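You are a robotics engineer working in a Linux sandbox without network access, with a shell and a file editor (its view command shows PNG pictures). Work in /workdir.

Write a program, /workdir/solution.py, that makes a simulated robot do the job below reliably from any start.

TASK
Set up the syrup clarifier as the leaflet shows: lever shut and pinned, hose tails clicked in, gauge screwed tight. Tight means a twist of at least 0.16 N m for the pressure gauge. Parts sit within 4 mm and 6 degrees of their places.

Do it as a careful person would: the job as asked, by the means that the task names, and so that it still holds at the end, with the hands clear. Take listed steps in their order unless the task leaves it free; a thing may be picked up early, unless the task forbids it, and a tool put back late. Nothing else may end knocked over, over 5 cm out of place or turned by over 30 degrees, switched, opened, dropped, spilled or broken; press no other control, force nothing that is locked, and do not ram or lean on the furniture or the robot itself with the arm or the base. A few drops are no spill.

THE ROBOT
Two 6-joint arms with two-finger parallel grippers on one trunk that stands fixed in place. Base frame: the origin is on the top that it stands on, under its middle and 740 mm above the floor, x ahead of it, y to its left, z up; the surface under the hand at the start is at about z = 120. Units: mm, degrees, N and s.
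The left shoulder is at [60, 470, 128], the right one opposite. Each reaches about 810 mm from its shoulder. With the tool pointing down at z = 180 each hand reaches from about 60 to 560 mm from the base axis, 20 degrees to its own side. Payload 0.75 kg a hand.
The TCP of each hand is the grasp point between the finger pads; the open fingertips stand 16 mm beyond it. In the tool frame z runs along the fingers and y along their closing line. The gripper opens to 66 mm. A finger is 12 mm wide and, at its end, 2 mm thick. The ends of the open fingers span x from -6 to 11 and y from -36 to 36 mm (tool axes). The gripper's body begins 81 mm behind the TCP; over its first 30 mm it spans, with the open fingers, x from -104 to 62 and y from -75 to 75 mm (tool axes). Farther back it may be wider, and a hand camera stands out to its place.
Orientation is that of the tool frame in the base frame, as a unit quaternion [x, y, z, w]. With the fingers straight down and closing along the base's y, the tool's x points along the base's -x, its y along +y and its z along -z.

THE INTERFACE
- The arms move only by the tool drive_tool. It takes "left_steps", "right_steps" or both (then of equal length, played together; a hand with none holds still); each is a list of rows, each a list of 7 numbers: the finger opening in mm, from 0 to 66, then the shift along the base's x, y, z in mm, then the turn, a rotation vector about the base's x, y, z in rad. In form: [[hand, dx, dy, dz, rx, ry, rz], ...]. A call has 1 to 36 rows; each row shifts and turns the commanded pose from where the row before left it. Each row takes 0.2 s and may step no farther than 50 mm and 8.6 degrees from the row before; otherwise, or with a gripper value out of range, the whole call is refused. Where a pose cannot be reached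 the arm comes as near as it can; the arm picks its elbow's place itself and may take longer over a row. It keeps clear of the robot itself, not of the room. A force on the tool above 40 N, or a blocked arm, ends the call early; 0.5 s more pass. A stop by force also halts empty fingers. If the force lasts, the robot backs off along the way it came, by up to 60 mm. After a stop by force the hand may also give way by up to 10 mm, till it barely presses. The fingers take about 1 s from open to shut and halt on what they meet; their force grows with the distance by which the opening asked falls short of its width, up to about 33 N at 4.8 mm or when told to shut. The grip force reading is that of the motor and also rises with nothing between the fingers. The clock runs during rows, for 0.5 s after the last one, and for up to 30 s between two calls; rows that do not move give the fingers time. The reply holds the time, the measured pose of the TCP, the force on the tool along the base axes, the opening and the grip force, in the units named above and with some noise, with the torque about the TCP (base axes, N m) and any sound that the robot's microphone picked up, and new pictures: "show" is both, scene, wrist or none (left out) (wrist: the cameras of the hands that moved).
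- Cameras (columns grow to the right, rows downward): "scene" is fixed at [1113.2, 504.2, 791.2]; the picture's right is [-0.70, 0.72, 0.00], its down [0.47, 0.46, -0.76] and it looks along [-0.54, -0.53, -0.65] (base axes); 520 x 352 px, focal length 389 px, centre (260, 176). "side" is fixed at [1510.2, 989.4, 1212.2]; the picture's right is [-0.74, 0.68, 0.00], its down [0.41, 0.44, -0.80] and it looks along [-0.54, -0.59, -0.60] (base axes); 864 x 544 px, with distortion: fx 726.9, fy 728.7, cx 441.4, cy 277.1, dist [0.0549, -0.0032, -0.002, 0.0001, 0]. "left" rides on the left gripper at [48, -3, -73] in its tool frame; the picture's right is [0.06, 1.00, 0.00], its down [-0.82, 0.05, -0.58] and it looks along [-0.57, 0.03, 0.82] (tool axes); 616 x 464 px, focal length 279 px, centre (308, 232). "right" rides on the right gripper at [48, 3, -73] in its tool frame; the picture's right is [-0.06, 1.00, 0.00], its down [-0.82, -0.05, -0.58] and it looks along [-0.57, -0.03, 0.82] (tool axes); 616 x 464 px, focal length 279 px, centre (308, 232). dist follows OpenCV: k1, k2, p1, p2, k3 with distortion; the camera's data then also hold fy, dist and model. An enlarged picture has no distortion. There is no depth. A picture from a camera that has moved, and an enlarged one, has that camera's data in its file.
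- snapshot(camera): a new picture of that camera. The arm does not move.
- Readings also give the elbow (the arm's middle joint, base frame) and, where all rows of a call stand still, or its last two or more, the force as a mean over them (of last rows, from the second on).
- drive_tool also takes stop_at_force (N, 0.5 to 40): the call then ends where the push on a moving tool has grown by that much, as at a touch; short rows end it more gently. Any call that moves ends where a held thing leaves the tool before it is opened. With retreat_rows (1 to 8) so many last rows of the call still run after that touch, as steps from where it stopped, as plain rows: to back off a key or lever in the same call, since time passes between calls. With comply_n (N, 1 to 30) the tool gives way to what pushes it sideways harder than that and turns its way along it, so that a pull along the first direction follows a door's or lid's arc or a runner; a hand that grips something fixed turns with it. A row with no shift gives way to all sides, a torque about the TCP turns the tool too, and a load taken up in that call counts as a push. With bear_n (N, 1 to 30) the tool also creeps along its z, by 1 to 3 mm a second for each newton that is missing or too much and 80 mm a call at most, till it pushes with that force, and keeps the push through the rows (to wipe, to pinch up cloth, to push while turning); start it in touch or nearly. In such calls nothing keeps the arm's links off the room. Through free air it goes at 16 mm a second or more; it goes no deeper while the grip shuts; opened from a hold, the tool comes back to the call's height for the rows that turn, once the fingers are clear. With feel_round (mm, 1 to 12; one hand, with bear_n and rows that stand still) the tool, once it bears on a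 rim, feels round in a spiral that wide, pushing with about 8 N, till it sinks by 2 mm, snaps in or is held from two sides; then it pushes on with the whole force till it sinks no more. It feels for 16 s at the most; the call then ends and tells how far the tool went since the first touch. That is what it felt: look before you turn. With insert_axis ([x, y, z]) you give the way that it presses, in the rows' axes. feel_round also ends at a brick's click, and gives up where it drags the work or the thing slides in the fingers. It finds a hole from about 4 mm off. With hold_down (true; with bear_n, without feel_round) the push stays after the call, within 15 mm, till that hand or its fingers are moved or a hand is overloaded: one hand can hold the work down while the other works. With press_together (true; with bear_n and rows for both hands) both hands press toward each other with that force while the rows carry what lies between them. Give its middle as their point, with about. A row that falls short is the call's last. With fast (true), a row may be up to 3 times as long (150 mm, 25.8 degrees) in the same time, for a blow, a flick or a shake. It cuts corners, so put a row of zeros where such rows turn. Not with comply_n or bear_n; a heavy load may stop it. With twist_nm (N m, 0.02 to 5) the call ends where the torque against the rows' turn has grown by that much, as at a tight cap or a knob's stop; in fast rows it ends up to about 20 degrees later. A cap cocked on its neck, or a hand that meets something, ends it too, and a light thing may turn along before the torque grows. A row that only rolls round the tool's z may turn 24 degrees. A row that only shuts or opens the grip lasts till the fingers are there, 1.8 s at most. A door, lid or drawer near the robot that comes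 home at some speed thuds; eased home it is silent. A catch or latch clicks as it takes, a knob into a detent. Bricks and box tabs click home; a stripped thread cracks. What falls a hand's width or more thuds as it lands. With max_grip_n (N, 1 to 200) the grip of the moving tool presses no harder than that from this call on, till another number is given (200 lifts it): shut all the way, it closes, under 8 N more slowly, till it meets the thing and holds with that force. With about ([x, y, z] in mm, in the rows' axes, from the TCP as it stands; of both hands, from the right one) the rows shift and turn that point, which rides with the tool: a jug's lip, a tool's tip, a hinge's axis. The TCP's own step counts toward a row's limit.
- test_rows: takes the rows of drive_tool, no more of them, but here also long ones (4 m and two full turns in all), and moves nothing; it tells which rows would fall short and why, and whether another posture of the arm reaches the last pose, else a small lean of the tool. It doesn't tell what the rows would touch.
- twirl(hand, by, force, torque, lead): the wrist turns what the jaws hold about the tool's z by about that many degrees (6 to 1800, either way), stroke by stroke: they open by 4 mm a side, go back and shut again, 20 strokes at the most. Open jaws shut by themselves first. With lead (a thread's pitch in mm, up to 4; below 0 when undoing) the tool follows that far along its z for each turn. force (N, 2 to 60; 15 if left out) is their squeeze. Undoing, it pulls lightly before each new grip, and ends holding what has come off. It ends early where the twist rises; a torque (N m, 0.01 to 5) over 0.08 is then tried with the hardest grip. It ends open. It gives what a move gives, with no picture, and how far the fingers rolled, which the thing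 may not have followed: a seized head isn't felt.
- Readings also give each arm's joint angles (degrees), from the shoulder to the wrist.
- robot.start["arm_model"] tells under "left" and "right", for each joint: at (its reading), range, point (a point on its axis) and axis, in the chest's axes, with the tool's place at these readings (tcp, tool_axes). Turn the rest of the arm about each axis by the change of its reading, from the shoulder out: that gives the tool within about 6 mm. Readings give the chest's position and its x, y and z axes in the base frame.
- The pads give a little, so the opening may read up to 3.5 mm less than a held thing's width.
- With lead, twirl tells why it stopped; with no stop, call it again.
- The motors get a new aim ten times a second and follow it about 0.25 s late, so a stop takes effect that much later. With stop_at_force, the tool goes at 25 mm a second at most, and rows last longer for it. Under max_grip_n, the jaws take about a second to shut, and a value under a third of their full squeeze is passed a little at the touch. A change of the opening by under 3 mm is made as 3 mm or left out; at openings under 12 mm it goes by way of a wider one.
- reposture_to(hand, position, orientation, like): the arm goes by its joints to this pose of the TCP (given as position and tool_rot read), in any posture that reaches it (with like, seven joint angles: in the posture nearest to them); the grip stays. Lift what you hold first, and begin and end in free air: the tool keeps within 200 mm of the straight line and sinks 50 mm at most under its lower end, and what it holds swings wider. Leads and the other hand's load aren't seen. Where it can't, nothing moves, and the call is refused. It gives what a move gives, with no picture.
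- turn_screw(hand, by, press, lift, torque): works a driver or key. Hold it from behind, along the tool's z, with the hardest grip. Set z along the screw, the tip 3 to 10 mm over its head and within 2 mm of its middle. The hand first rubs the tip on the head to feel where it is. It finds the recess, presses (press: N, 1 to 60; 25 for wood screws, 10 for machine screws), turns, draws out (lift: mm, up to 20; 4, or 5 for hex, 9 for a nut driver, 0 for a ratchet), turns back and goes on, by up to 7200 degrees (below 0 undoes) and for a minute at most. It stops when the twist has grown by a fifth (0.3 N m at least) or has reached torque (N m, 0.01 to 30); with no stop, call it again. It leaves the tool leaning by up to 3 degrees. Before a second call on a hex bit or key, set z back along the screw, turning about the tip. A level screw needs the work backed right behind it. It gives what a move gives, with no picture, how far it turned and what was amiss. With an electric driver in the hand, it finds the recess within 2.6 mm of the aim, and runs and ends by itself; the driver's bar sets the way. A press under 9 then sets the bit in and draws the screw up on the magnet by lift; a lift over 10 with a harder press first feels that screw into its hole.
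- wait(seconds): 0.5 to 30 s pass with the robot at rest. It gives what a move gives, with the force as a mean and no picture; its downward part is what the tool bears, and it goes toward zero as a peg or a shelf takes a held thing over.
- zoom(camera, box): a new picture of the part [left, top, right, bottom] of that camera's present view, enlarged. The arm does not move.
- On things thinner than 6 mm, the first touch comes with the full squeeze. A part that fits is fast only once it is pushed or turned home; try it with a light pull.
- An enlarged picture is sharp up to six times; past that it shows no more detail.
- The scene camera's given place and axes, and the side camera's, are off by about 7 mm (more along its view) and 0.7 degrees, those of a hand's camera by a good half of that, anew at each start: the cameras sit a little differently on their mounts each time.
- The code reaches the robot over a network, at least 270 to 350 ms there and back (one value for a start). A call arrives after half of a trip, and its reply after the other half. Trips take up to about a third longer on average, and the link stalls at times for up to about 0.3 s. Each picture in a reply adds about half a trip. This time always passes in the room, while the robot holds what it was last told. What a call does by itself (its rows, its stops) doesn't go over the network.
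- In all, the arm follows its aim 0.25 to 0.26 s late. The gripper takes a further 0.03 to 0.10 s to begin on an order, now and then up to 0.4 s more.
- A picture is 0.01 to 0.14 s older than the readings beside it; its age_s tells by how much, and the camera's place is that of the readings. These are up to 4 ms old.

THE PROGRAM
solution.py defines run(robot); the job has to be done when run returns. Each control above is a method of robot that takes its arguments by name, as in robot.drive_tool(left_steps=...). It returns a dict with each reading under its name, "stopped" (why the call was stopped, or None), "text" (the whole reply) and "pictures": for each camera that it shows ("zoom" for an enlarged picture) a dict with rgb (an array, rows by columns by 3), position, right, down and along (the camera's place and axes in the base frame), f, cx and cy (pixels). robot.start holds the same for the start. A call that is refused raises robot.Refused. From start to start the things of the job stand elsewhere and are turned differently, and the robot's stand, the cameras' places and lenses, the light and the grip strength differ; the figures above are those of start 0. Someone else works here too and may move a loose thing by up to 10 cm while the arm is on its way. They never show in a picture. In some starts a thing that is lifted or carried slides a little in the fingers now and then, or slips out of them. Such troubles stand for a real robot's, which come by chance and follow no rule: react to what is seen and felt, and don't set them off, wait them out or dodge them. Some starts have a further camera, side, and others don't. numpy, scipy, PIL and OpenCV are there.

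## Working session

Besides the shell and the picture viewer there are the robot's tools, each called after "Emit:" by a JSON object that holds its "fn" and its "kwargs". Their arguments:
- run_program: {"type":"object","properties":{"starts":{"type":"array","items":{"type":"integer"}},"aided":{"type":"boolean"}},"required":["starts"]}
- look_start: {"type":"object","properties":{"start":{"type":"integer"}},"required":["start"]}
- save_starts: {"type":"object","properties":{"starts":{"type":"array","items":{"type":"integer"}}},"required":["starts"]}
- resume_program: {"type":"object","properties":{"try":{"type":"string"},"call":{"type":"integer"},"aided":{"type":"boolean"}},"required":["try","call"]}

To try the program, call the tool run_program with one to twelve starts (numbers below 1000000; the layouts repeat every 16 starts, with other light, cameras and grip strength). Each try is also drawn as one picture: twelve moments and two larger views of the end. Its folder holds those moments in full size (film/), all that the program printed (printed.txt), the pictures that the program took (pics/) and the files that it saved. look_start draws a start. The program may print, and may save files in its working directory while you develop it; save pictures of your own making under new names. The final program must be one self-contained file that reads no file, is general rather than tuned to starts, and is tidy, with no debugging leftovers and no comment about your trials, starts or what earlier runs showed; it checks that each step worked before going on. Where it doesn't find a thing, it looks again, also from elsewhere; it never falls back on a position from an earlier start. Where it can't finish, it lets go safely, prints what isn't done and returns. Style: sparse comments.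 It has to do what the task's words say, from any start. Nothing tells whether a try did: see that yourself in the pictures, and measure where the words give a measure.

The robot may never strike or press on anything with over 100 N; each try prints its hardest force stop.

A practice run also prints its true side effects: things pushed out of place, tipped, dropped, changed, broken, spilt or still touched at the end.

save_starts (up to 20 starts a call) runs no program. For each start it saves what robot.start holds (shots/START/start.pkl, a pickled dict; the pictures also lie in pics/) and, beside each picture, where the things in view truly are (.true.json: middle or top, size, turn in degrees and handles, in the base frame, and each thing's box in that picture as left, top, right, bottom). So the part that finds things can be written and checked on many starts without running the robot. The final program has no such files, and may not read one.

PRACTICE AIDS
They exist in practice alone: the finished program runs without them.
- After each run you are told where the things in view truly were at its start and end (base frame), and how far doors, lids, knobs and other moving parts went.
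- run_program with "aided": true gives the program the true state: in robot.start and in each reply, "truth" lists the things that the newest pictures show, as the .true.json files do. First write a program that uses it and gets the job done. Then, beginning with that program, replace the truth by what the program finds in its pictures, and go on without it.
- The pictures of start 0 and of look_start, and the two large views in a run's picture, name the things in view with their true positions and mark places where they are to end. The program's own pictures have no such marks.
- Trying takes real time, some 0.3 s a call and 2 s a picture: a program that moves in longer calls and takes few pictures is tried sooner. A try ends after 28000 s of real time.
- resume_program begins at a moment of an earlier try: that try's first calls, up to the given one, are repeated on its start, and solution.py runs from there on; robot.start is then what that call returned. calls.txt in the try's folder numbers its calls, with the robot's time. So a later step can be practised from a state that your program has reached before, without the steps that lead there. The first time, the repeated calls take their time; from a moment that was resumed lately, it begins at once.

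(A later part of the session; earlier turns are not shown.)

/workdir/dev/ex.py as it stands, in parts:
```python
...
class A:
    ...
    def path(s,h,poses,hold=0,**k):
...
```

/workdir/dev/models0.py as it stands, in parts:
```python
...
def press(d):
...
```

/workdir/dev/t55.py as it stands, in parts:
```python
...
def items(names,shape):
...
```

Emit:
{"fn": "run_program", "kwargs": {"starts": [100,101,102,103,104,105,106,107,108,109,110,111]}}

```text
start 100: the program ran to its end; ended at 1619 s after 849 calls; force stops 0; side effects: none; picture: runs/050_start100/film.png
truly, at the start (base frame, mm): syrup clarifier middle [513.0, -52.0, 71.0], turned 94.0 degrees; filter pad middle [539.0, -233.0, 80.0], turned 96.0 degrees; hollow frame middle [556.0, -400.0, 80.0], turned 96.0 degrees; filter pad middle [542.0, -266.0, 80.0], turned 96.0 degrees; ribbed plate middle [559.0, -433.0, 80.0], turned 96.0 degrees; filter pad middle [546.0, -300.0, 80.0], turned 96.0 degrees; hollow frame middle [552.0, -366.0, 80.0], turned 96.0 degrees; filter pad middle [549.0, -333.0, 80.0], turned 96.0 degrees; end plate middle [563.0, -466.0, 80.0], turned 96.0 degrees; drip pan middle [506.0, 162.0, 31.0], turned -123.0 degrees; lock pin middle [637.0, 345.0, 21.0], turned -139.0 degrees; hose tail middle [595.0, 295.0, 53.0], turned 90.0 degrees; hose tail middle [545.0, 295.0, 53.0], turned 90.0 degrees; pressure gauge middle [485.0, 295.0, 65.0], turned 90.0 degrees; lamp battery middle [320.0, -770.0, 141.0], turned 94.0 degrees; lamp battery middle [320.0, -850.0, 141.0], turned 97.0 degrees
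truly, at the end (base frame, mm): syrup clarifier middle [470.0, -14.0, 71.0], turned 108.0 degrees; filter pad middle [446.0, 13.0, 91.0], turned 108.0 degrees; hollow frame middle [450.0, 3.0, 91.0], turned 108.0 degrees; filter pad middle [453.0, -7.0, 91.0], turned 108.0 degrees; ribbed plate middle [457.0, -13.0, 91.0], turned 108.0 degrees; filter pad middle [458.0, -20.0, 91.0], turned 108.0 degrees; hollow frame middle [462.0, -29.0, 91.0], turned 108.0 degrees; filter pad middle [464.0, -39.0, 91.0], turned 108.0 degrees; end plate middle [443.0, 22.0, 91.0], turned 107.0 degrees; drip pan middle [475.0, 0.0, 26.0], turned 106.0 degrees; lock pin middle [466.0, 70.0, 136.0], turned -126.0 degrees; hose tail middle [518.0, -41.0, 154.0], turned 102.0 degrees; hose tail middle [424.0, -73.0, 154.0], turned 94.0 degrees; pressure gauge middle [487.0, -106.0, 163.0], turned 127.0 degrees; lamp battery middle [320.0, -770.0, 141.0], turned 94.0 degrees; clarifier plate rack middle [550.0, -351.0, 48.0], turned 96.0 degrees
truly, parts that move: cam lever turns from 0 (shut) to 120 (open) degrees: 0 at the start, 0 to 120 on the way, 117 at the end; kitchen scale tare button slides from 0 (shut) to 2 (open) mm: -0 at the start, -0 to -0 on the way, -0 at the end

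start 101: the program ran to its end; ended at 1669 s after 834 calls; force stops 0; side effects: none; picture: runs/050_start101/film.png
truly, at the start (base frame, mm): syrup clarifier middle [468.0, 4.0, 71.0], turned 89.0 degrees; filter pad middle [504.0, -180.0, 80.0], turned 87.0 degrees; hollow frame middle [495.0, -348.0, 80.0], turned 87.0 degrees; filter pad middle [502.0, -214.0, 80.0], turned 87.0 degrees; ribbed plate middle [493.0, -381.0, 80.0], turned 87.0 degrees; filter pad middle [500.0, -247.0, 80.0], turned 87.0 degrees; hollow frame middle [497.0, -314.0, 80.0], turned 87.0 degrees; filter pad middle [499.0, -281.0, 80.0], turned 87.0 degrees; end plate middle [491.0, -414.0, 80.0], turned 87.0 degrees; drip pan middle [559.0, 229.0, 30.0], turned 73.0 degrees; lock pin middle [386.0, 269.0, 19.0], turned 163.0 degrees; hose tail middle [481.0, 374.0, 53.0], turned 88.0 degrees; hose tail middle [431.0, 376.0, 53.0], turned 88.0 degrees; pressure gauge middle [371.0, 379.0, 65.0], turned 88.0 degrees; lamp battery middle [270.0, -720.0, 141.0], turned 94.0 degrees; cam lever middle [450.0, 104.0, 103.0], turned to 0.0 degrees (shut 0.0, open 120.0)
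truly, at the end (base frame, mm): syrup clarifier middle [424.0, 11.0, 71.0], turned 109.0 degrees; filter pad middle [400.0, 38.0, 91.0], turned 108.0 degrees; hollow frame middle [404.0, 28.0, 91.0], turned 109.0 degrees; filter pad middle [407.0, 18.0, 91.0], turned 109.0 degrees; ribbed plate middle [410.0, 11.0, 91.0], turned 109.0 degrees; filter pad middle [412.0, 5.0, 91.0], turned 109.0 degrees; hollow frame middle [416.0, -4.0, 91.0], turned 109.0 degrees; filter pad middle [420.0, -14.0, 91.0], turned 109.0 degrees; end plate middle [397.0, 47.0, 91.0], turned 108.0 degrees; drip pan middle [429.0, 24.0, 26.0], turned 109.0 degrees; lock pin middle [421.0, 94.0, 136.0], turned 84.0 degrees; hose tail middle [473.0, -15.0, 154.0], turned -77.0 degrees; hose tail middle [379.0, -48.0, 154.0], turned -57.0 degrees; pressure gauge middle [443.0, -81.0, 163.0], turned 110.0 degrees; lamp battery middle [270.0, -720.0, 141.0], turned 94.0 degrees; clarifier fittings board middle [443.0, 326.0, 21.0], turned 88.0 degrees
truly, parts that move: cam lever turns from 0 (shut) to 120 (open) degrees: 0 at the start, 0 to 120 on the way, 118.6 at the end

start 102: the program ran to its end; ended at 1766 s after 904 calls; force stops 0; side effects: none; picture: runs/050_start102/film.png
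truly, at the start (base frame, mm): syrup clarifier middle [455.0, 23.0, 71.0], turned 68.0 degrees; filter pad middle [496.0, -181.0, 80.0], turned 91.0 degrees; hollow frame middle [498.0, -349.0, 80.0], turned 91.0 degrees; filter pad middle [496.0, -215.0, 80.0], turned 91.0 degrees; ribbed plate middle [499.0, -382.0, 80.0], turned 91.0 degrees; filter pad middle [497.0, -248.0, 80.0], turned 91.0 degrees; hollow frame middle [498.0, -315.0, 80.0], turned 91.0 degrees; filter pad middle [497.0, -282.0, 80.0], turned 91.0 degrees; end plate middle [499.0, -416.0, 80.0], turned 91.0 degrees; drip pan middle [451.0, 277.0, 31.0], turned -89.0 degrees; lock pin middle [545.0, 190.0, 21.0], turned -4.0 degrees; hose tail middle [545.0, 345.0, 53.0], turned 90.0 degrees; hose tail middle [495.0, 345.0, 53.0], turned 90.0 degrees; pressure gauge middle [435.0, 345.0, 65.0], turned 90.0 degrees; lamp battery middle [270.0, -720.0, 141.0], turned 94.0 degrees; lamp battery middle [270.0, -800.0, 141.0], turned 97.0 degrees
truly, at the end (base frame, mm): syrup clarifier middle [423.0, 2.0, 71.0], turned 108.0 degrees; filter pad middle [400.0, 29.0, 91.0], turned 107.0 degrees; hollow frame middle [403.0, 19.0, 91.0], turned 108.0 degrees; filter pad middle [406.0, 9.0, 91.0], turned 108.0 degrees; ribbed plate middle [409.0, 3.0, 91.0], turned 108.0 degrees; filter pad middle [411.0, -4.0, 91.0], turned 108.0 degrees; hollow frame middle [414.0, -13.0, 91.0], turned 108.0 degrees; filter pad middle [418.0, -22.0, 91.0], turned 108.0 degrees; end plate middle [396.0, 38.0, 91.0], turned 107.0 degrees; drip pan middle [427.0, 14.0, 26.0], turned 108.0 degrees; lock pin middle [419.0, 85.0, 136.0], turned 27.0 degrees; hose tail middle [471.0, -25.0, 154.0], turned 142.0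 degrees; hose tail middle [376.0, -56.0, 154.0], turned -66.0 degrees; pressure gauge middle [440.0, -90.0, 163.0], turned 95.0 degrees; lamp battery middle [270.0, -720.0, 141.0], turned 94.0 degrees; clarifier plate rack middle [496.0, -300.0, 48.0], turned 90.0 degrees
truly, parts that move: cam lever turns from 0 (shut) to 120 (open) degrees: 0 at the start, 0 to 120 on the way, 119.7 at the end

start 103: the program ran to its end; ended at 1640 s after 847 calls; force stops 0; side effects: none; picture: runs/050_start103/film.png
truly, at the start (base frame, mm): syrup clarifier middle [517.0, -41.0, 71.0], turned 87.0 degrees; filter pad middle [557.0, -231.0, 80.0], turned 86.0 degrees; hollow frame middle [544.0, -398.0, 80.0], turned 86.0 degrees; filter pad middle [555.0, -265.0, 80.0], turned 86.0 degrees; ribbed plate middle [542.0, -432.0, 80.0], turned 86.0 degrees; filter pad middle [552.0, -298.0, 80.0], turned 86.0 degrees; hollow frame middle [547.0, -365.0, 80.0], turned 86.0 degrees; filter pad middle [550.0, -331.0, 80.0], turned 86.0 degrees; end plate middle [539.0, -465.0, 80.0], turned 86.0 degrees; drip pan middle [539.0, 157.0, 29.0], turned -88.0 degrees; lock pin middle [468.0, 377.0, 8.0], turned -82.0 degrees; hose tail middle [541.0, 312.0, 53.0], turned 92.0 degrees; hose tail middle [491.0, 310.0, 53.0], turned 92.0 degrees; pressure gauge middle [431.0, 308.0, 65.0], turned 92.0 degrees; lamp battery middle [320.0, -770.0, 141.0], turned 94.0 degrees; kitchen scale middle [170.0, -830.0, 129.0], turned -180.0 degrees
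truly, at the end (base frame, mm): syrup clarifier middle [494.0, 4.0, 71.0], turned 108.0 degrees; filter pad middle [474.0, 32.0, 91.0], turned 107.0 degrees; hollow frame middle [476.0, 21.0, 91.0], turned 108.0 degrees; filter pad middle [480.0, 12.0, 91.0], turned 108.0 degrees; ribbed plate middle [481.0, 5.0, 91.0], turned 108.0 degrees; filter pad middle [484.0, -2.0, 91.0], turned 108.0 degrees; hollow frame middle [487.0, -11.0, 91.0], turned 108.0 degrees; filter pad middle [490.0, -21.0, 91.0], turned 108.0 degrees; end plate middle [468.0, 40.0, 91.0], turned 107.0 degrees; drip pan middle [500.0, 18.0, 26.0], turned 106.0 degrees; lock pin middle [492.0, 86.0, 136.0], turned -144.0 degrees; hose tail middle [543.0, -24.0, 154.0], turned 130.0 degrees; hose tail middle [447.0, -54.0, 154.0], turned 145.0 degrees; pressure gauge middle [511.0, -89.0, 163.0], turned 128.0 degrees; lamp battery middle [320.0, -770.0, 141.0], turned 94.0 degrees; clarifier plate rack middle [547.0, -350.0, 48.0], turned 85.0 degrees
truly, parts that move: cam lever turns from 0 (shut) to 120 (open) degrees: 0 at the start, 0 to 120 on the way, 120 at the end

start 104: the program ran to its end; ended at 1797 s after 888 calls; force stops 0; side effects: none; picture: runs/050_start104/film.png
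truly, at the start (base frame, mm): syrup clarifier middle [491.0, -41.0, 71.0], turned -93.0 degrees; filter pad middle [537.0, -232.0, 80.0], turned 97.0 degrees; hollow frame middle [558.0, -398.0, 80.0], turned 97.0 degrees; filter pad middle [541.0, -265.0, 80.0], turned 97.0 degrees; ribbed plate middle [562.0, -431.0, 80.0], turned 97.0 degrees; filter pad middle [545.0, -298.0, 80.0], turned 97.0 degrees; hollow frame middle [554.0, -365.0, 80.0], turned 97.0 degrees; filter pad middle [550.0, -331.0, 80.0], turned 97.0 degrees; end plate middle [567.0, -464.0, 80.0], turned 97.0 degrees; drip pan middle [638.0, 139.0, 29.0], turned -93.0 degrees; lock pin middle [672.0, 348.0, 21.0], turned -37.0 degrees; hose tail middle [595.0, 295.0, 53.0], turned 90.0 degrees; hose tail middle [545.0, 295.0, 53.0], turned 90.0 degrees; pressure gauge middle [485.0, 295.0, 65.0], turned 90.0 degrees; lamp battery middle [320.0, -770.0, 141.0], turned 94.0 degrees; lamp battery middle [320.0, -850.0, 141.0], turned 97.0 degrees
truly, at the end (base frame, mm): syrup clarifier middle [450.0, -6.0, 71.0], turned 109.0 degrees; filter pad middle [428.0, 21.0, 91.0], turned 108.0 degrees; hollow frame middle [432.0, 11.0, 91.0], turned 109.0 degrees; filter pad middle [433.0, 1.0, 91.0], turned 109.0 degrees; ribbed plate middle [435.0, -6.0, 91.0], turned 109.0 degrees; filter pad middle [438.0, -12.0, 91.0], turned 109.0 degrees; hollow frame middle [443.0, -21.0, 91.0], turned 109.0 degrees; filter pad middle [445.0, -31.0, 91.0], turned 109.0 degrees; end plate middle [423.0, 30.0, 91.0], turned 107.0 degrees; drip pan middle [455.0, 7.0, 26.0], turned 108.0 degrees; lock pin middle [446.0, 77.0, 136.0], turned -113.0 degrees; hose tail middle [499.0, -33.0, 154.0], turned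 -3.0 degrees; hose tail middle [404.0, -65.0, 154.0], turned 118.0 degrees; pressure gauge middle [468.0, -98.0, 163.0], turned 95.0 degrees; lamp battery middle [320.0, -770.0, 141.0], turned 94.0 degrees; clarifier plate rack middle [550.0, -350.0, 48.0], turned 97.0 degrees
truly, parts that move: cam lever turns from 0 (shut) to 120 (open) degrees: 0 at the start, 0 to 120 on the way, 119.3 at the end; kitchen scale tare button slides from 0 (shut) to 2 (open) mm: -0 at the start, -0 to -0 on the way, -0 at the end
While clicking the red tail in: the red has been moved.

start 105: the program ran to its end; ended at 1743 s after 867 calls; force stops 0; side effects: none; picture: runs/050_start105/film.png
truly, at the start (base frame, mm): syrup clarifier middle [534.0, -22.0, 71.0], turned -3.0 degrees; filter pad middle [535.0, -172.0, 80.0], turned 90.0 degrees; hollow frame middle [536.0, -339.0, 80.0], turned 90.0 degrees; filter pad middle [535.0, -205.0, 80.0], turned 90.0 degrees; ribbed plate middle [536.0, -373.0, 80.0], turned 90.0 degrees; filter pad middle [535.0, -239.0, 80.0], turned 90.0 degrees; hollow frame middle [536.0, -306.0, 80.0], turned 90.0 degrees; filter pad middle [536.0, -272.0, 80.0], turned 90.0 degrees; end plate middle [537.0, -406.0, 80.0], turned 90.0 degrees; drip pan middle [500.0, 199.0, 31.0], turned -123.0 degrees; lock pin middle [646.0, 310.0, 21.0], turned -103.0 degrees; hose tail middle [568.0, 343.0, 53.0], turned 90.0 degrees; hose tail middle [518.0, 343.0, 53.0], turned 90.0 degrees; pressure gauge middle [458.0, 343.0, 65.0], turned 90.0 degrees; lamp battery middle [320.0, -720.0, 141.0], turned 94.0 degrees; lamp battery middle [320.0, -800.0, 141.0], turned 97.0 degrees
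truly, at the end (base frame, mm): syrup clarifier middle [476.0, 22.0, 71.0], turned 110.0 degrees; filter pad middle [453.0, 49.0, 91.0], turned 109.0 degrees; hollow frame middle [457.0, 38.0, 91.0], turned 110.0 degrees; filter pad middle [462.0, 30.0, 91.0], turned 110.0 degrees; ribbed plate middle [463.0, 23.0, 91.0], turned 110.0 degrees; filter pad middle [466.0, 16.0, 91.0], turned 110.0 degrees; hollow frame middle [469.0, 7.0, 91.0], turned 110.0 degrees; filter pad middle [472.0, -3.0, 91.0], turned 110.0 degrees; end plate middle [449.0, 57.0, 91.0], turned 108.0 degrees; drip pan middle [480.0, 35.0, 26.0], turned 110.0 degrees; lock pin middle [471.0, 105.0, 136.0], turned -101.0 degrees; hose tail middle [525.0, -4.0, 154.0], turned 135.0 degrees; hose tail middle [431.0, -38.0, 154.0], turned 129.0 degrees; pressure gauge middle [495.0, -70.0, 163.0], turned 113.0 degrees; lamp battery middle [320.0, -720.0, 141.0], turned 94.0 degrees; kitchen scale tare button middle [115.0, -694.0, 139.0], slid to -0.0 (shut 0.0, open 2.0)
truly, parts that move: kitchen scale tare button slides from 0 (shut) to 2 (open) mm: -0 at the start, -0 to -0 on the way, -0 at the end; cam lever turns from 0 (shut) to 120 (open) degrees: 0 at the start, 0 to 120 on the way, 119.7 at the end

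start 106: the program ran to its end; ended at 1749 s after 871 calls; force stops 0; side effects: none; picture: runs/050_start106/film.png
truly, at the start (base frame, mm): syrup clarifier middle [528.0, 4.0, 71.0], turned 166.0 degrees; filter pad middle [511.0, -221.0, 80.0], turned 93.0 degrees; hollow frame middle [521.0, -388.0, 80.0], turned 93.0 degrees; filter pad middle [513.0, -254.0, 80.0], turned 93.0 degrees; ribbed plate middle [523.0, -421.0, 80.0], turned 93.0 degrees; filter pad middle [515.0, -287.0, 80.0], turned 93.0 degrees; hollow frame middle [519.0, -354.0, 80.0], turned 93.0 degrees; filter pad middle [517.0, -321.0, 80.0], turned 93.0 degrees; end plate middle [525.0, -455.0, 80.0], turned 93.0 degrees; drip pan middle [545.0, 210.0, 31.0], turned 79.0 degrees; lock pin middle [516.0, 358.0, 19.0], turned 27.0 degrees; hose tail middle [596.0, 297.0, 53.0], turned 79.0 degrees; hose tail middle [547.0, 307.0, 53.0], turned 79.0 degrees; pressure gauge middle [488.0, 318.0, 65.0], turned 79.0 degrees; lamp battery middle [320.0, -770.0, 141.0], turned 94.0 degrees; lamp battery middle [320.0, -850.0, 141.0], turned 97.0 degrees
truly, at the end (base frame, mm): syrup clarifier middle [456.0, -2.0, 71.0], turned 109.0 degrees; filter pad middle [432.0, 25.0, 91.0], turned 108.0 degrees; hollow frame middle [436.0, 15.0, 91.0], turned 109.0 degrees; filter pad middle [440.0, 6.0, 91.0], turned 109.0 degrees; ribbed plate middle [441.0, -1.0, 91.0], turned 109.0 degrees; filter pad middle [443.0, -8.0, 91.0], turned 109.0 degrees; hollow frame middle [447.0, -17.0, 91.0], turned 109.0 degrees; filter pad middle [450.0, -27.0, 91.0], turned 109.0 degrees; end plate middle [429.0, 34.0, 91.0], turned 108.0 degrees; drip pan middle [460.0, 12.0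, 26.0], turned 108.0 degrees; lock pin middle [451.0, 81.0, 136.0], turned -24.0 degrees; hose tail middle [504.0, -28.0, 154.0], turned 115.0 degrees; hose tail middle [410.0, -61.0, 154.0], turned 109.0 degrees; pressure gauge middle [474.0, -94.0, 163.0], turned 109.0 degrees; lamp battery middle [320.0, -770.0, 141.0], turned 94.0 degrees; clarifier plate rack middle [517.0, -339.0, 48.0], turned 93.0 degrees
truly, parts that move: cam lever turns from 0 (shut) to 120 (open) degrees: 0 at the start, 0 to 120 on the way, 119.8 at the end

start 107: the program ran to its end; ended at 1727 s after 910 calls; force stops 0; side effects: none; picture: runs/050_start107/film.png
truly, at the start (base frame, mm): syrup clarifier middle [518.0, -18.0, 71.0], turned -172.0 degrees; filter pad middle [545.0, -188.0, 80.0], turned 86.0 degrees; hollow frame middle [532.0, -355.0, 80.0], turned 86.0 degrees; filter pad middle [543.0, -221.0, 80.0], turned 86.0 degrees; ribbed plate middle [530.0, -388.0, 80.0], turned 86.0 degrees; filter pad middle [540.0, -254.0, 80.0], turned 86.0 degrees; hollow frame middle [535.0, -321.0, 80.0], turned 86.0 degrees; filter pad middle [537.0, -288.0, 80.0], turned 86.0 degrees; end plate middle [527.0, -421.0, 80.0], turned 86.0 degrees; drip pan middle [607.0, 174.0, 29.0], turned 90.0 degrees; lock pin middle [445.0, 342.0, 21.0], turned -86.0 degrees; hose tail middle [593.0, 330.0, 53.0], turned 86.0 degrees; hose tail middle [543.0, 334.0, 53.0], turned 86.0 degrees; pressure gauge middle [483.0, 339.0, 65.0], turned 86.0 degrees; lamp battery middle [320.0, -770.0, 141.0], turned 94.0 degrees; lamp battery middle [320.0, -850.0, 141.0], turned 97.0 degrees
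truly, at the end (base frame, mm): syrup clarifier middle [483.0, 14.0, 71.0], turned 112.0 degrees; filter pad middle [458.0, 39.0, 91.0], turned 111.0 degrees; hollow frame middle [464.0, 30.0, 91.0], turned 112.0 degrees; filter pad middle [468.0, 21.0, 91.0], turned 112.0 degrees; ribbed plate middle [468.0, 13.0, 91.0], turned 112.0 degrees; filter pad middle [473.0, 7.0, 91.0], turned 112.0 degrees; hollow frame middle [476.0, -2.0, 91.0], turned 112.0 degrees; filter pad middle [478.0, -12.0, 91.0], turned 112.0 degrees; end plate middle [454.0, 48.0, 91.0], turned 111.0 degrees; drip pan middle [487.0, 27.0, 26.0], turned 112.0 degrees; lock pin middle [474.0, 97.0, 136.0], turned -148.0 degrees; hose tail middle [533.0, -10.0, 154.0], turned 121.0 degrees; hose tail middle [440.0, -48.0, 154.0], turned 137.0 degrees; pressure gauge middle [506.0, -77.0, 163.0], turned 129.0 degrees; lamp battery middle [320.0, -770.0, 141.0], turned 94.0 degrees; clarifier plate rack middle [534.0, -306.0, 48.0], turned 85.0 degrees
truly, parts that move: kitchen scale tare button slides from 0 (shut) to 2 (open) mm: -0 at the start, -0 to -0 on the way, -0 at the end; cam lever turns from 0 (shut) to 120 (open) degrees: 0 at the start, 0 to 120 on the way, 119.5 at the end

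start 108: the program ran to its end; ended at 1646 s after 849 calls; force stops 0; side effects: none; picture: runs/050_start108/film.png
truly, at the start (base frame, mm): syrup clarifier middle [527.0, 21.0, 71.0], turned 76.0 degrees; filter pad middle [534.0, -181.0, 80.0], turned 94.0 degrees; hollow frame middle [546.0, -348.0, 80.0], turned 94.0 degrees; filter pad middle [537.0, -214.0, 80.0], turned 94.0 degrees; ribbed plate middle [549.0, -381.0, 80.0], turned 94.0 degrees; filter pad middle [539.0, -248.0, 80.0], turned 94.0 degrees; hollow frame middle [544.0, -315.0, 80.0], turned 94.0 degrees; filter pad middle [541.0, -281.0, 80.0], turned 94.0 degrees; end plate middle [551.0, -415.0, 80.0], turned 94.0 degrees; drip pan middle [514.0, 300.0, 31.0], turned 87.0 degrees; lock pin middle [595.0, 235.0, 21.0], turned -143.0 degrees; hose tail middle [553.0, 393.0, 53.0], turned 87.0 degrees; hose tail middle [503.0, 396.0, 53.0], turned 87.0 degrees; pressure gauge middle [444.0, 399.0, 65.0], turned 87.0 degrees; lamp battery middle [320.0, -720.0, 141.0], turned 94.0 degrees; lamp battery middle [320.0, -800.0, 141.0], turned 97.0 degrees
truly, at the end (base frame, mm): syrup clarifier middle [490.0, -1.0, 71.0], turned 111.0 degrees; filter pad middle [466.0, 25.0, 91.0], turned 111.0 degrees; hollow frame middle [470.0, 14.0, 91.0], turned 111.0 degrees; filter pad middle [473.0, 5.0, 91.0], turned 111.0 degrees; ribbed plate middle [475.0, -2.0, 91.0], turned 111.0 degrees; filter pad middle [479.0, -8.0, 91.0], turned 111.0 degrees; hollow frame middle [483.0, -17.0, 91.0], turned 111.0 degrees; filter pad middle [486.0, -27.0, 91.0], turned 111.0 degrees; end plate middle [462.0, 33.0, 91.0], turned 110.0 degrees; drip pan middle [494.0,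 10.0, 26.0], turned 111.0 degrees; lock pin middle [482.0, 82.0, 136.0], turned -111.0 degrees; hose tail middle [540.0, -26.0, 154.0], turned 118.0 degrees; hose tail middle [447.0, -62.0, 154.0], turned -55.0 degrees; pressure gauge middle [512.0, -93.0, 163.0], turned -53.0 degrees; lamp battery middle [320.0, -720.0, 141.0], turned 94.0 degrees; kitchen scale tare button middle [115.0, -694.0, 139.0], slid to -0.0 (shut 0.0, open 2.0)
truly, parts that move: kitchen scale tare button slides from 0 (shut) to 2 (open) mm: -0 at the start, -0 to -0 on the way, -0 at the end; cam lever turns from 0 (shut) to 120 (open) degrees: 0 at the start, 0 to 120 on the way, 119.4 at the end

start 109: the program ran to its end; ended at 1777 s after 902 calls; force stops 0; side effects: none; picture: runs/050_start109/film.png
truly, at the start (base frame, mm): syrup clarifier middle [541.0, 54.0, 71.0], turned 93.0 degrees; filter pad middle [528.0, -131.0, 80.0], turned 86.0 degrees; hollow frame middle [516.0, -298.0, 80.0], turned 86.0 degrees; filter pad middle [525.0, -164.0, 80.0], turned 86.0 degrees; ribbed plate middle [514.0, -331.0, 80.0], turned 86.0 degrees; filter pad middle [523.0, -197.0, 80.0], turned 86.0 degrees; hollow frame middle [518.0, -264.0, 80.0], turned 86.0 degrees; filter pad middle [521.0, -231.0, 80.0], turned 86.0 degrees; end plate middle [511.0, -364.0, 80.0], turned 86.0 degrees; drip pan middle [604.0, 236.0, 29.0], turned -96.0 degrees; lock pin middle [645.0, 345.0, 8.0], turned 170.0 degrees; hose tail middle [557.0, 392.0, 53.0], turned 94.0 degrees; hose tail middle [507.0, 388.0, 53.0], turned 94.0 degrees; pressure gauge middle [447.0, 383.0, 65.0], turned 94.0 degrees; clarifier leaflet middle [252.0, 82.0, 133.0], turned 86.0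 degrees; clarifier plate rack middle [519.0, -249.0, 48.0], turned 86.0 degrees
truly, at the end (base frame, mm): syrup clarifier middle [495.0, 60.0, 71.0], turned 128.0 degrees; filter pad middle [464.0, 77.0, 91.0], turned 128.0 degrees; hollow frame middle [471.0, 69.0, 91.0], turned 128.0 degrees; filter pad middle [478.0, 62.0, 91.0], turned 128.0 degrees; ribbed plate middle [482.0, 56.0, 91.0], turned 128.0 degrees; filter pad middle [485.0, 50.0, 91.0], turned 128.0 degrees; hollow frame middle [493.0, 43.0, 91.0], turned 128.0 degrees; filter pad middle [499.0, 35.0, 91.0], turned 128.0 degrees; end plate middle [457.0, 85.0, 91.0], turned 127.0 degrees; drip pan middle [494.0, 74.0, 26.0], turned 130.0 degrees; lock pin middle [463.0, 138.0, 136.0], turned -153.0 degrees; hose tail middle [549.0, 51.0, 154.0], turned 136.0 degrees; hose tail middle [471.0, -11.0, 154.0], turned -50.0 degrees; pressure gauge middle [542.0, -21.0, 163.0], turned 150.0 degrees; lamp battery middle [320.0, -670.0, 141.0], turned 94.0 degrees; kitchen scale tare button middle [115.0, -644.0, 139.0], slid to -0.0 (shut 0.0, open 2.0)
truly, parts that move: kitchen scale tare button slides from 0 (shut) to 2 (open) mm: -0 at the start, -0 to -0 on the way, -0 at the end; cam lever turns from 0 (shut) to 120 (open) degrees: 0 at the start, 0 to 120 on the way, 119 at the end

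start 110: the program ran to its end; ended at 1755 s after 890 calls; force stops 0; side effects: none; picture: runs/050_start110/film.png
truly, at the start (base frame, mm): syrup clarifier middle [461.0, -36.0, 71.0], turned 103.0 degrees; filter pad middle [510.0, -226.0, 80.0], turned 90.0 degrees; hollow frame middle [510.0, -394.0, 80.0], turned 90.0 degrees; filter pad middle [510.0, -260.0, 80.0], turned 90.0 degrees; ribbed plate middle [510.0, -427.0, 80.0], turned 90.0 degrees; filter pad middle [510.0, -293.0, 80.0], turned 90.0 degrees; hollow frame middle [510.0, -360.0, 80.0], turned 90.0 degrees; filter pad middle [510.0, -327.0, 80.0], turned 90.0 degrees; end plate middle [510.0, -461.0, 80.0], turned 90.0 degrees; drip pan middle [504.0, 250.0, 31.0], turned 86.0 degrees; lock pin middle [449.0, 199.0, 21.0], turned -105.0 degrees; hose tail middle [545.0, 342.0, 53.0], turned 86.0 degrees; hose tail middle [495.0, 346.0, 53.0], turned 86.0 degrees; pressure gauge middle [435.0, 350.0, 65.0], turned 86.0 degrees; lamp battery middle [270.0, -770.0, 141.0], turned 94.0 degrees; lamp battery middle [270.0, -850.0, 141.0], turned 97.0 degrees
truly, at the end (base frame, mm): syrup clarifier middle [408.0, 14.0, 71.0], turned 111.0 degrees; filter pad middle [386.0, 41.0, 91.0], turned 110.0 degrees; hollow frame middle [388.0, 30.0, 91.0], turned 111.0 degrees; filter pad middle [391.0, 20.0, 91.0], turned 111.0 degrees; ribbed plate middle [395.0, 14.0, 91.0], turned 111.0 degrees; filter pad middle [397.0, 8.0, 91.0], turned 111.0 degrees; hollow frame middle [401.0, -2.0, 91.0], turned 111.0 degrees; filter pad middle [404.0, -11.0, 91.0], turned 111.0 degrees; end plate middle [380.0, 49.0, 91.0], turned 110.0 degrees; drip pan middle [411.0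, 28.0, 26.0], turned 111.0 degrees; lock pin middle [401.0, 97.0, 136.0], turned -57.0 degrees; hose tail middle [458.0, -11.0, 154.0], turned 130.0 degrees; hose tail middle [364.0, -47.0, 154.0], turned -60.0 degrees; pressure gauge middle [430.0, -77.0, 163.0], turned -89.0 degrees; clarifier plate rack middle [509.0, -345.0, 48.0], turned 90.0 degrees; clarifier fittings board middle [504.0, 296.0, 21.0], turned 86.0 degrees
truly, parts that move: cam lever turns from 0 (shut) to 120 (open) degrees: 0 at the start, 0 to 120 on the way, 117.7 at the end

start 111: the program ran to its end; ended at 1679 s after 880 calls; force stops 0; side effects: none; picture: runs/050_start111/film.png
truly, at the start (base frame, mm): syrup clarifier middle [557.0, -43.0, 71.0], turned 24.0 degrees; filter pad middle [536.0, -227.0, 80.0], turned 93.0 degrees; hollow frame middle [544.0, -394.0, 80.0], turned 93.0 degrees; filter pad middle [537.0, -260.0, 80.0], turned 93.0 degrees; ribbed plate middle [545.0, -428.0, 80.0], turned 93.0 degrees; filter pad middle [539.0, -294.0, 80.0], turned 93.0 degrees; hollow frame middle [542.0, -361.0, 80.0], turned 93.0 degrees; filter pad middle [540.0, -327.0, 80.0], turned 93.0 degrees; end plate middle [547.0, -461.0, 80.0], turned 93.0 degrees; drip pan middle [645.0, 151.0, 30.0], turned -85.0 degrees; lock pin middle [502.0, 322.0, 19.0], turned 114.0 degrees; hose tail middle [556.0, 297.0, 53.0], turned 95.0 degrees; hose tail middle [506.0, 293.0, 53.0], turned 95.0 degrees; pressure gauge middle [447.0, 288.0, 65.0], turned 95.0 degrees; clarifier leaflet middle [230.0, 19.0, 133.0], turned 101.0 degrees; lamp battery middle [320.0, -770.0, 141.0], turned 94.0 degrees
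truly, at the end (base frame, mm): syrup clarifier middle [438.0, -1.0, 71.0], turned 105.0 degrees; filter pad middle [418.0, 28.0, 91.0], turned 104.0 degrees; hollow frame middle [421.0, 17.0, 91.0], turned 105.0 degrees; filter pad middle [422.0, 7.0, 91.0], turned 105.0 degrees; ribbed plate middle [423.0, 0.0, 91.0], turned 105.0 degrees; filter pad middle [426.0, -6.0, 91.0], turned 105.0 degrees; hollow frame middle [430.0, -16.0, 91.0], turned 105.0 degrees; filter pad middle [430.0, -26.0, 91.0], turned 105.0 degrees; end plate middle [414.0, 36.0, 91.0], turned 104.0 degrees; drip pan middle [443.0, 12.0, 26.0], turned 103.0 degrees; lock pin middle [439.0, 82.0, 136.0], turned 36.0 degrees; hose tail middle [484.0, -31.0, 154.0], turned 131.0 degrees; hose tail middle [388.0, -57.0, 154.0], turned 151.0 degrees; pressure gauge middle [449.0, -94.0, 163.0], turned 110.0 degrees; lamp battery middle [320.0, -770.0, 141.0], turned 94.0 degrees; clarifier plate rack middle [540.0, -346.0, 48.0], turned 92.0 degrees
truly, parts that move: kitchen scale tare button slides from 0 (shut) to 2 (open) mm: -0 at the start, -0 to -0 on the way, -0 at the end; cam lever turns from 0 (shut) to 120 (open) degrees: 0 at the start, 0 to 120 on the way, 119.7 at the end
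```

```bash
cd /workdir; cmp solution.py final_050.py && echo same; for s in $(seq 100 111); do echo "$s: $(cat runs/050_start$s/printed.txt | tr '\n' ' ')"; done; ls runs/050_start100 runs/050_start100/film; tail -3 runs/050_start100/calls.txt
python3 - <<'E'
import numpy as np
# true end positions from the run's report: press(x,y,yaw), 8 plates, pan, pin, two tails, gauge
D={100:[(470,-14,108),(446,13),(450,3),(453,-7),(457,-13),(458,-20),(462,-29),(464,-39),(443,22),(475,0),(466,70),(518,-41),(424,-73),(487,-106)],
101:[(424,11,109),(400,38),(404,28),(407,18),(410,11),(412,5),(416,-4),(420,-14),(397,47),(429,24),(421,94),(473,-15),(379,-48),(443,-81)],
102:[(423,2,108),(400,29),(403,19),(406,9),(409,3),(411,-4),(414,-13),(418,-22),(396,38),(427,14),(419,85),(471,-25),(376,-56),(440,-90)],
103:[(494,4,108),(474,32),(476,21),(480,12),(481,5),(484,-2),(487,-11),(490,-21),(468,40),(500,18),(492,86),(543,-24),(447,-54),(511,-89)],
104:[(450,-6,109),(428,21),(432,11),(433,1),(435,-6),(438,-12),(443,-21),(445,-31),(423,30),(455,7),(446,77),(499,-33),(404,-65),(468,-98)],
105:[(476,22,110),(453,49),(457,38),(462,30),(463,23),(466,16),(469,7),(472,-3),(449,57),(480,35),(471,105),(525,-4),(431,-38),(495,-70)],
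106:[(456,-2,109),(432,25),(436,15),(440,6),(441,-1),(443,-8),(447,-17),(450,-27),(429,34),(460,12),(451,81),(504,-28),(410,-61),(474,-94)],
107:[(483,14,112),(458,39),(464,30),(468,21),(468,13),(473,7),(476,-2),(478,-12),(454,48),(487,27),(474,97),(533,-10),(440,-48),(506,-77)],
108:[(490,-1,111),(466,25),(470,14),(473,5),(475,-2),(479,-8),(483,-17),(486,-27),(462,33),(494,10),(482,82),(540,-26),(447,-62),(512,-93)],
109:[(495,60,128),(464,77),(471,69),(478,62),(482,56),(485,50),(493,43),(499,35),(457,85),(494,74),(463,138),(549,51),(471,-11),(542,-21)],
110:[(408,14,111),(386,41),(388,30),(391,20),(395,14),(397,8),(401,-2),(404,-11),(380,49),(411,28),(401,97),(458,-11),(364,-47),(430,-77)],
111:[(438,-1,105),(418,28),(421,17),(422,7),(423,0),(426,-6),(430,-16),(430,-26),(414,36),(443,12),(439,82),(484,-31),(388,-57),(449,-94)]}
R=[]
for s,v in D.items():
    x,y,a=v[0]; c,n=np.cos(np.radians(a)),np.sin(np.radians(a))
    R.append([((p-x)*c+(q-y)*n,-(p-x)*n+(q-y)*c) for p,q in v[1:]])
R=np.array(R)
for k,name in enumerate('pad frame pad ribbed pad frame pad end pan pin red blue gauge'.split()):
    print(f'{name:7s} along {R[:,k,0].min():6.1f}..{R[:,k,0].max():6.1f}   across {R[:,k,1].min():6.1f}..{R[:,k,1].max():6.1f}')
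E
grep -n "PAN_\|^SOCKETS\|^PORT\|^PIVOT" src/b_things.py | head
```

```text
same
100: 
101: 
102: 
103: 
104: While clicking the red tail in: the red has been moved. 
105: 
106: 
107: 
108: 
109: 
110: 
111: 
runs/050_start100:
calls.txt
film
film.png
pics
printed.txt
solution.py

runs/050_start100/film:
00_0s.png
01_34s.png
02_92s.png
03_198s.png
04_282s.png
05_398s.png
06_549s.png
07_755s.png
08_986s.png
09_1215s.png
10_1421s.png
11_1619s.png
847 1615.9 s drive_tool
848 1617.2 s drive_tool
849 1618.4 s drive_tool
pad     along   32.5..  33.3   across   10.4..  14.5
frame   along   21.2..  22.6   across   11.5..  13.8
pad     along   11.7..  12.8   across   10.4..  14.0
ribbed  along    4.4..   5.8   across   11.9..  14.4
pad     along   -2.7..  -1.4   across   11.4..  14.2
frame   along  -12.4.. -11.3   across   11.3..  13.4
pad     along  -22.8.. -21.3   across   11.5..  14.4
end     along   41.8..  43.1   across   13.4..  14.6
pan     along    8.8..  12.0   across  -10.0..  -7.5
pin     along   78.6..  81.2   across  -24.2.. -21.8
red     along  -41.8.. -40.2   across  -37.9.. -36.7
blue    along  -41.9.. -40.6   across   61.8..  63.1
gauge   along  -93.8.. -92.7   across   12.0..  13.6
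5:PIVOT, PIN_HOLE = (104.7, 0.0), (104.7, -36.2)
7:SOCKETS = {'red': (-16.4, -50.3), 'blue': (-16.4, 50.3)}
8:PORT = (-68.7, 0.0)
62:PAN_TAB = Shape([box(-15, 15, -78, -75.4, 12.6, 39.5)], 1.0)
63:PAN_HOME = at(36.2, -20.4, 5.2)
```

View /workdir/runs/050_start100/film.png

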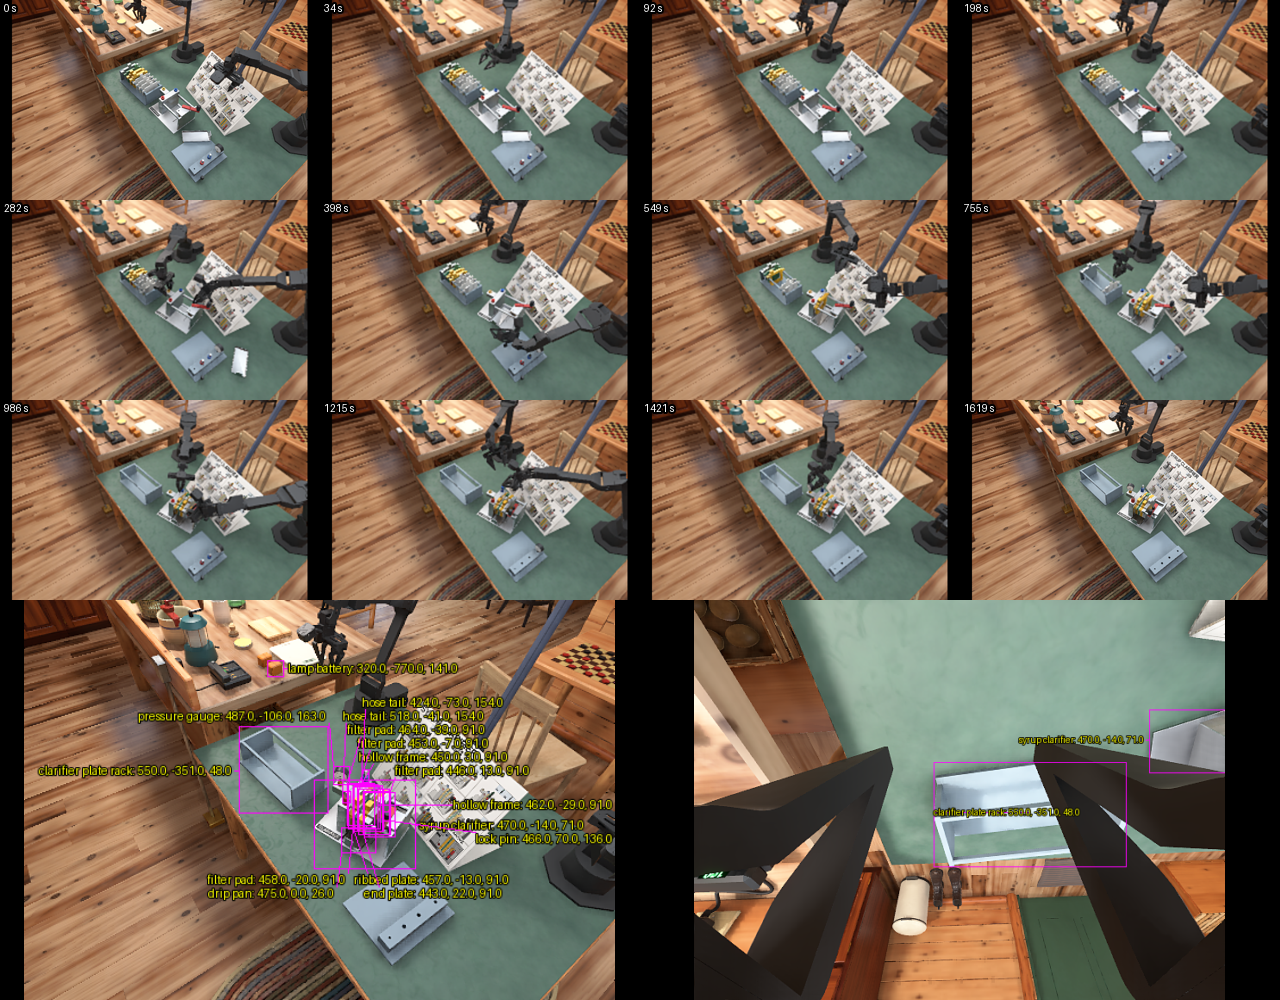

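```bash
cd /workdir; python3 - <<'E'
import cv2,glob,numpy as np,json,os
ims=[]
for s in range(100,112):
    fs=sorted(glob.glob(f'runs/050_start{s}/pics/*.png'),key=lambda f:int(os.path.basename(f).split('_')[0]))
    im=cv2.resize(cv2.imread(fs[-1]),(480,362)); cv2.putText(im,f'{s} {os.path.basename(fs[-1])}',(5,20),0,0.6,(0,255,255),2); ims.append(im)
cv2.imwrite('pics/ends050.png',np.vstack([np.hstack(ims[i:i+4]) for i in (0,4,8)]))
E
grep -n "#" solution.py | cut -c1-170; grep -n "print(" solution.py; grep -niE "debug|trial|todo|start [0-9]|run [0-9]|pass$" solution.py; python3 -m pyflakes solution.py 2>/dev/null | head
```

```text
10:# ---------------------------------------------------------------- poses (mm, degrees)
89:# ---------------------------------------------------------------- shapes
208:# ---------------------------------------------------------------- the things of the job
209:# The press: origin under the head's inner face, x from head to cam, y from front to back.
230:# The plates: origin at the middle of the top edge, x across the thickness.
252:# The tray: origin under the middle of its block, y toward the gauge.
256:# Tails, gauge and pin: origin where they come to rest on their seat, z up their axis.
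266:# The pan: origin under its middle, y toward its nose.
294:# The leaflet leans on a foot along x, its face toward -y.
297:# ---------------------------------------------------------------- pictures
535:# ---------------------------------------------------------------- arms
738:# ---------------------------------------------------------------- the robot and what it knows of the table
752:        # Each part: its shape, what carries it (None for the table) and its pose there.
840:    # -------- moving
872:    # -------- looking
1035:# ---------------------------------------------------------------- finding loose parts
1111:    # An upright gauge hides its yellow stem under its dial.
1184:# ---------------------------------------------------------------- bringing the press within reach
1212:# Points of the press with the distance from a shoulder up to which the work there is easy, and a weight.
1219:# Where the press can be pinched: the point, the direction of the closing line and the thickness.
1337:# ---------------------------------------------------------------- taking and letting go
1459:# ---------------------------------------------------------------- the drip pan
1582:# ---------------------------------------------------------------- the plates
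1725:# ---------------------------------------------------------------- the lever
1825:# ---------------------------------------------------------------- pin, tails and gauge
1827:# Twists on the gauge as the wrist reads them (N m), its own friction included.
1844:    # On a tail's stem the fingertips bear on its collar, so that they cannot slide as they press it home.
2124:# ---------------------------------------------------------------- the job
2216:            print(f'While {what}: {trouble}.')
2224:            print('Not done:', '; '.join(what for what, _, _ in STEPS[i:]))
```

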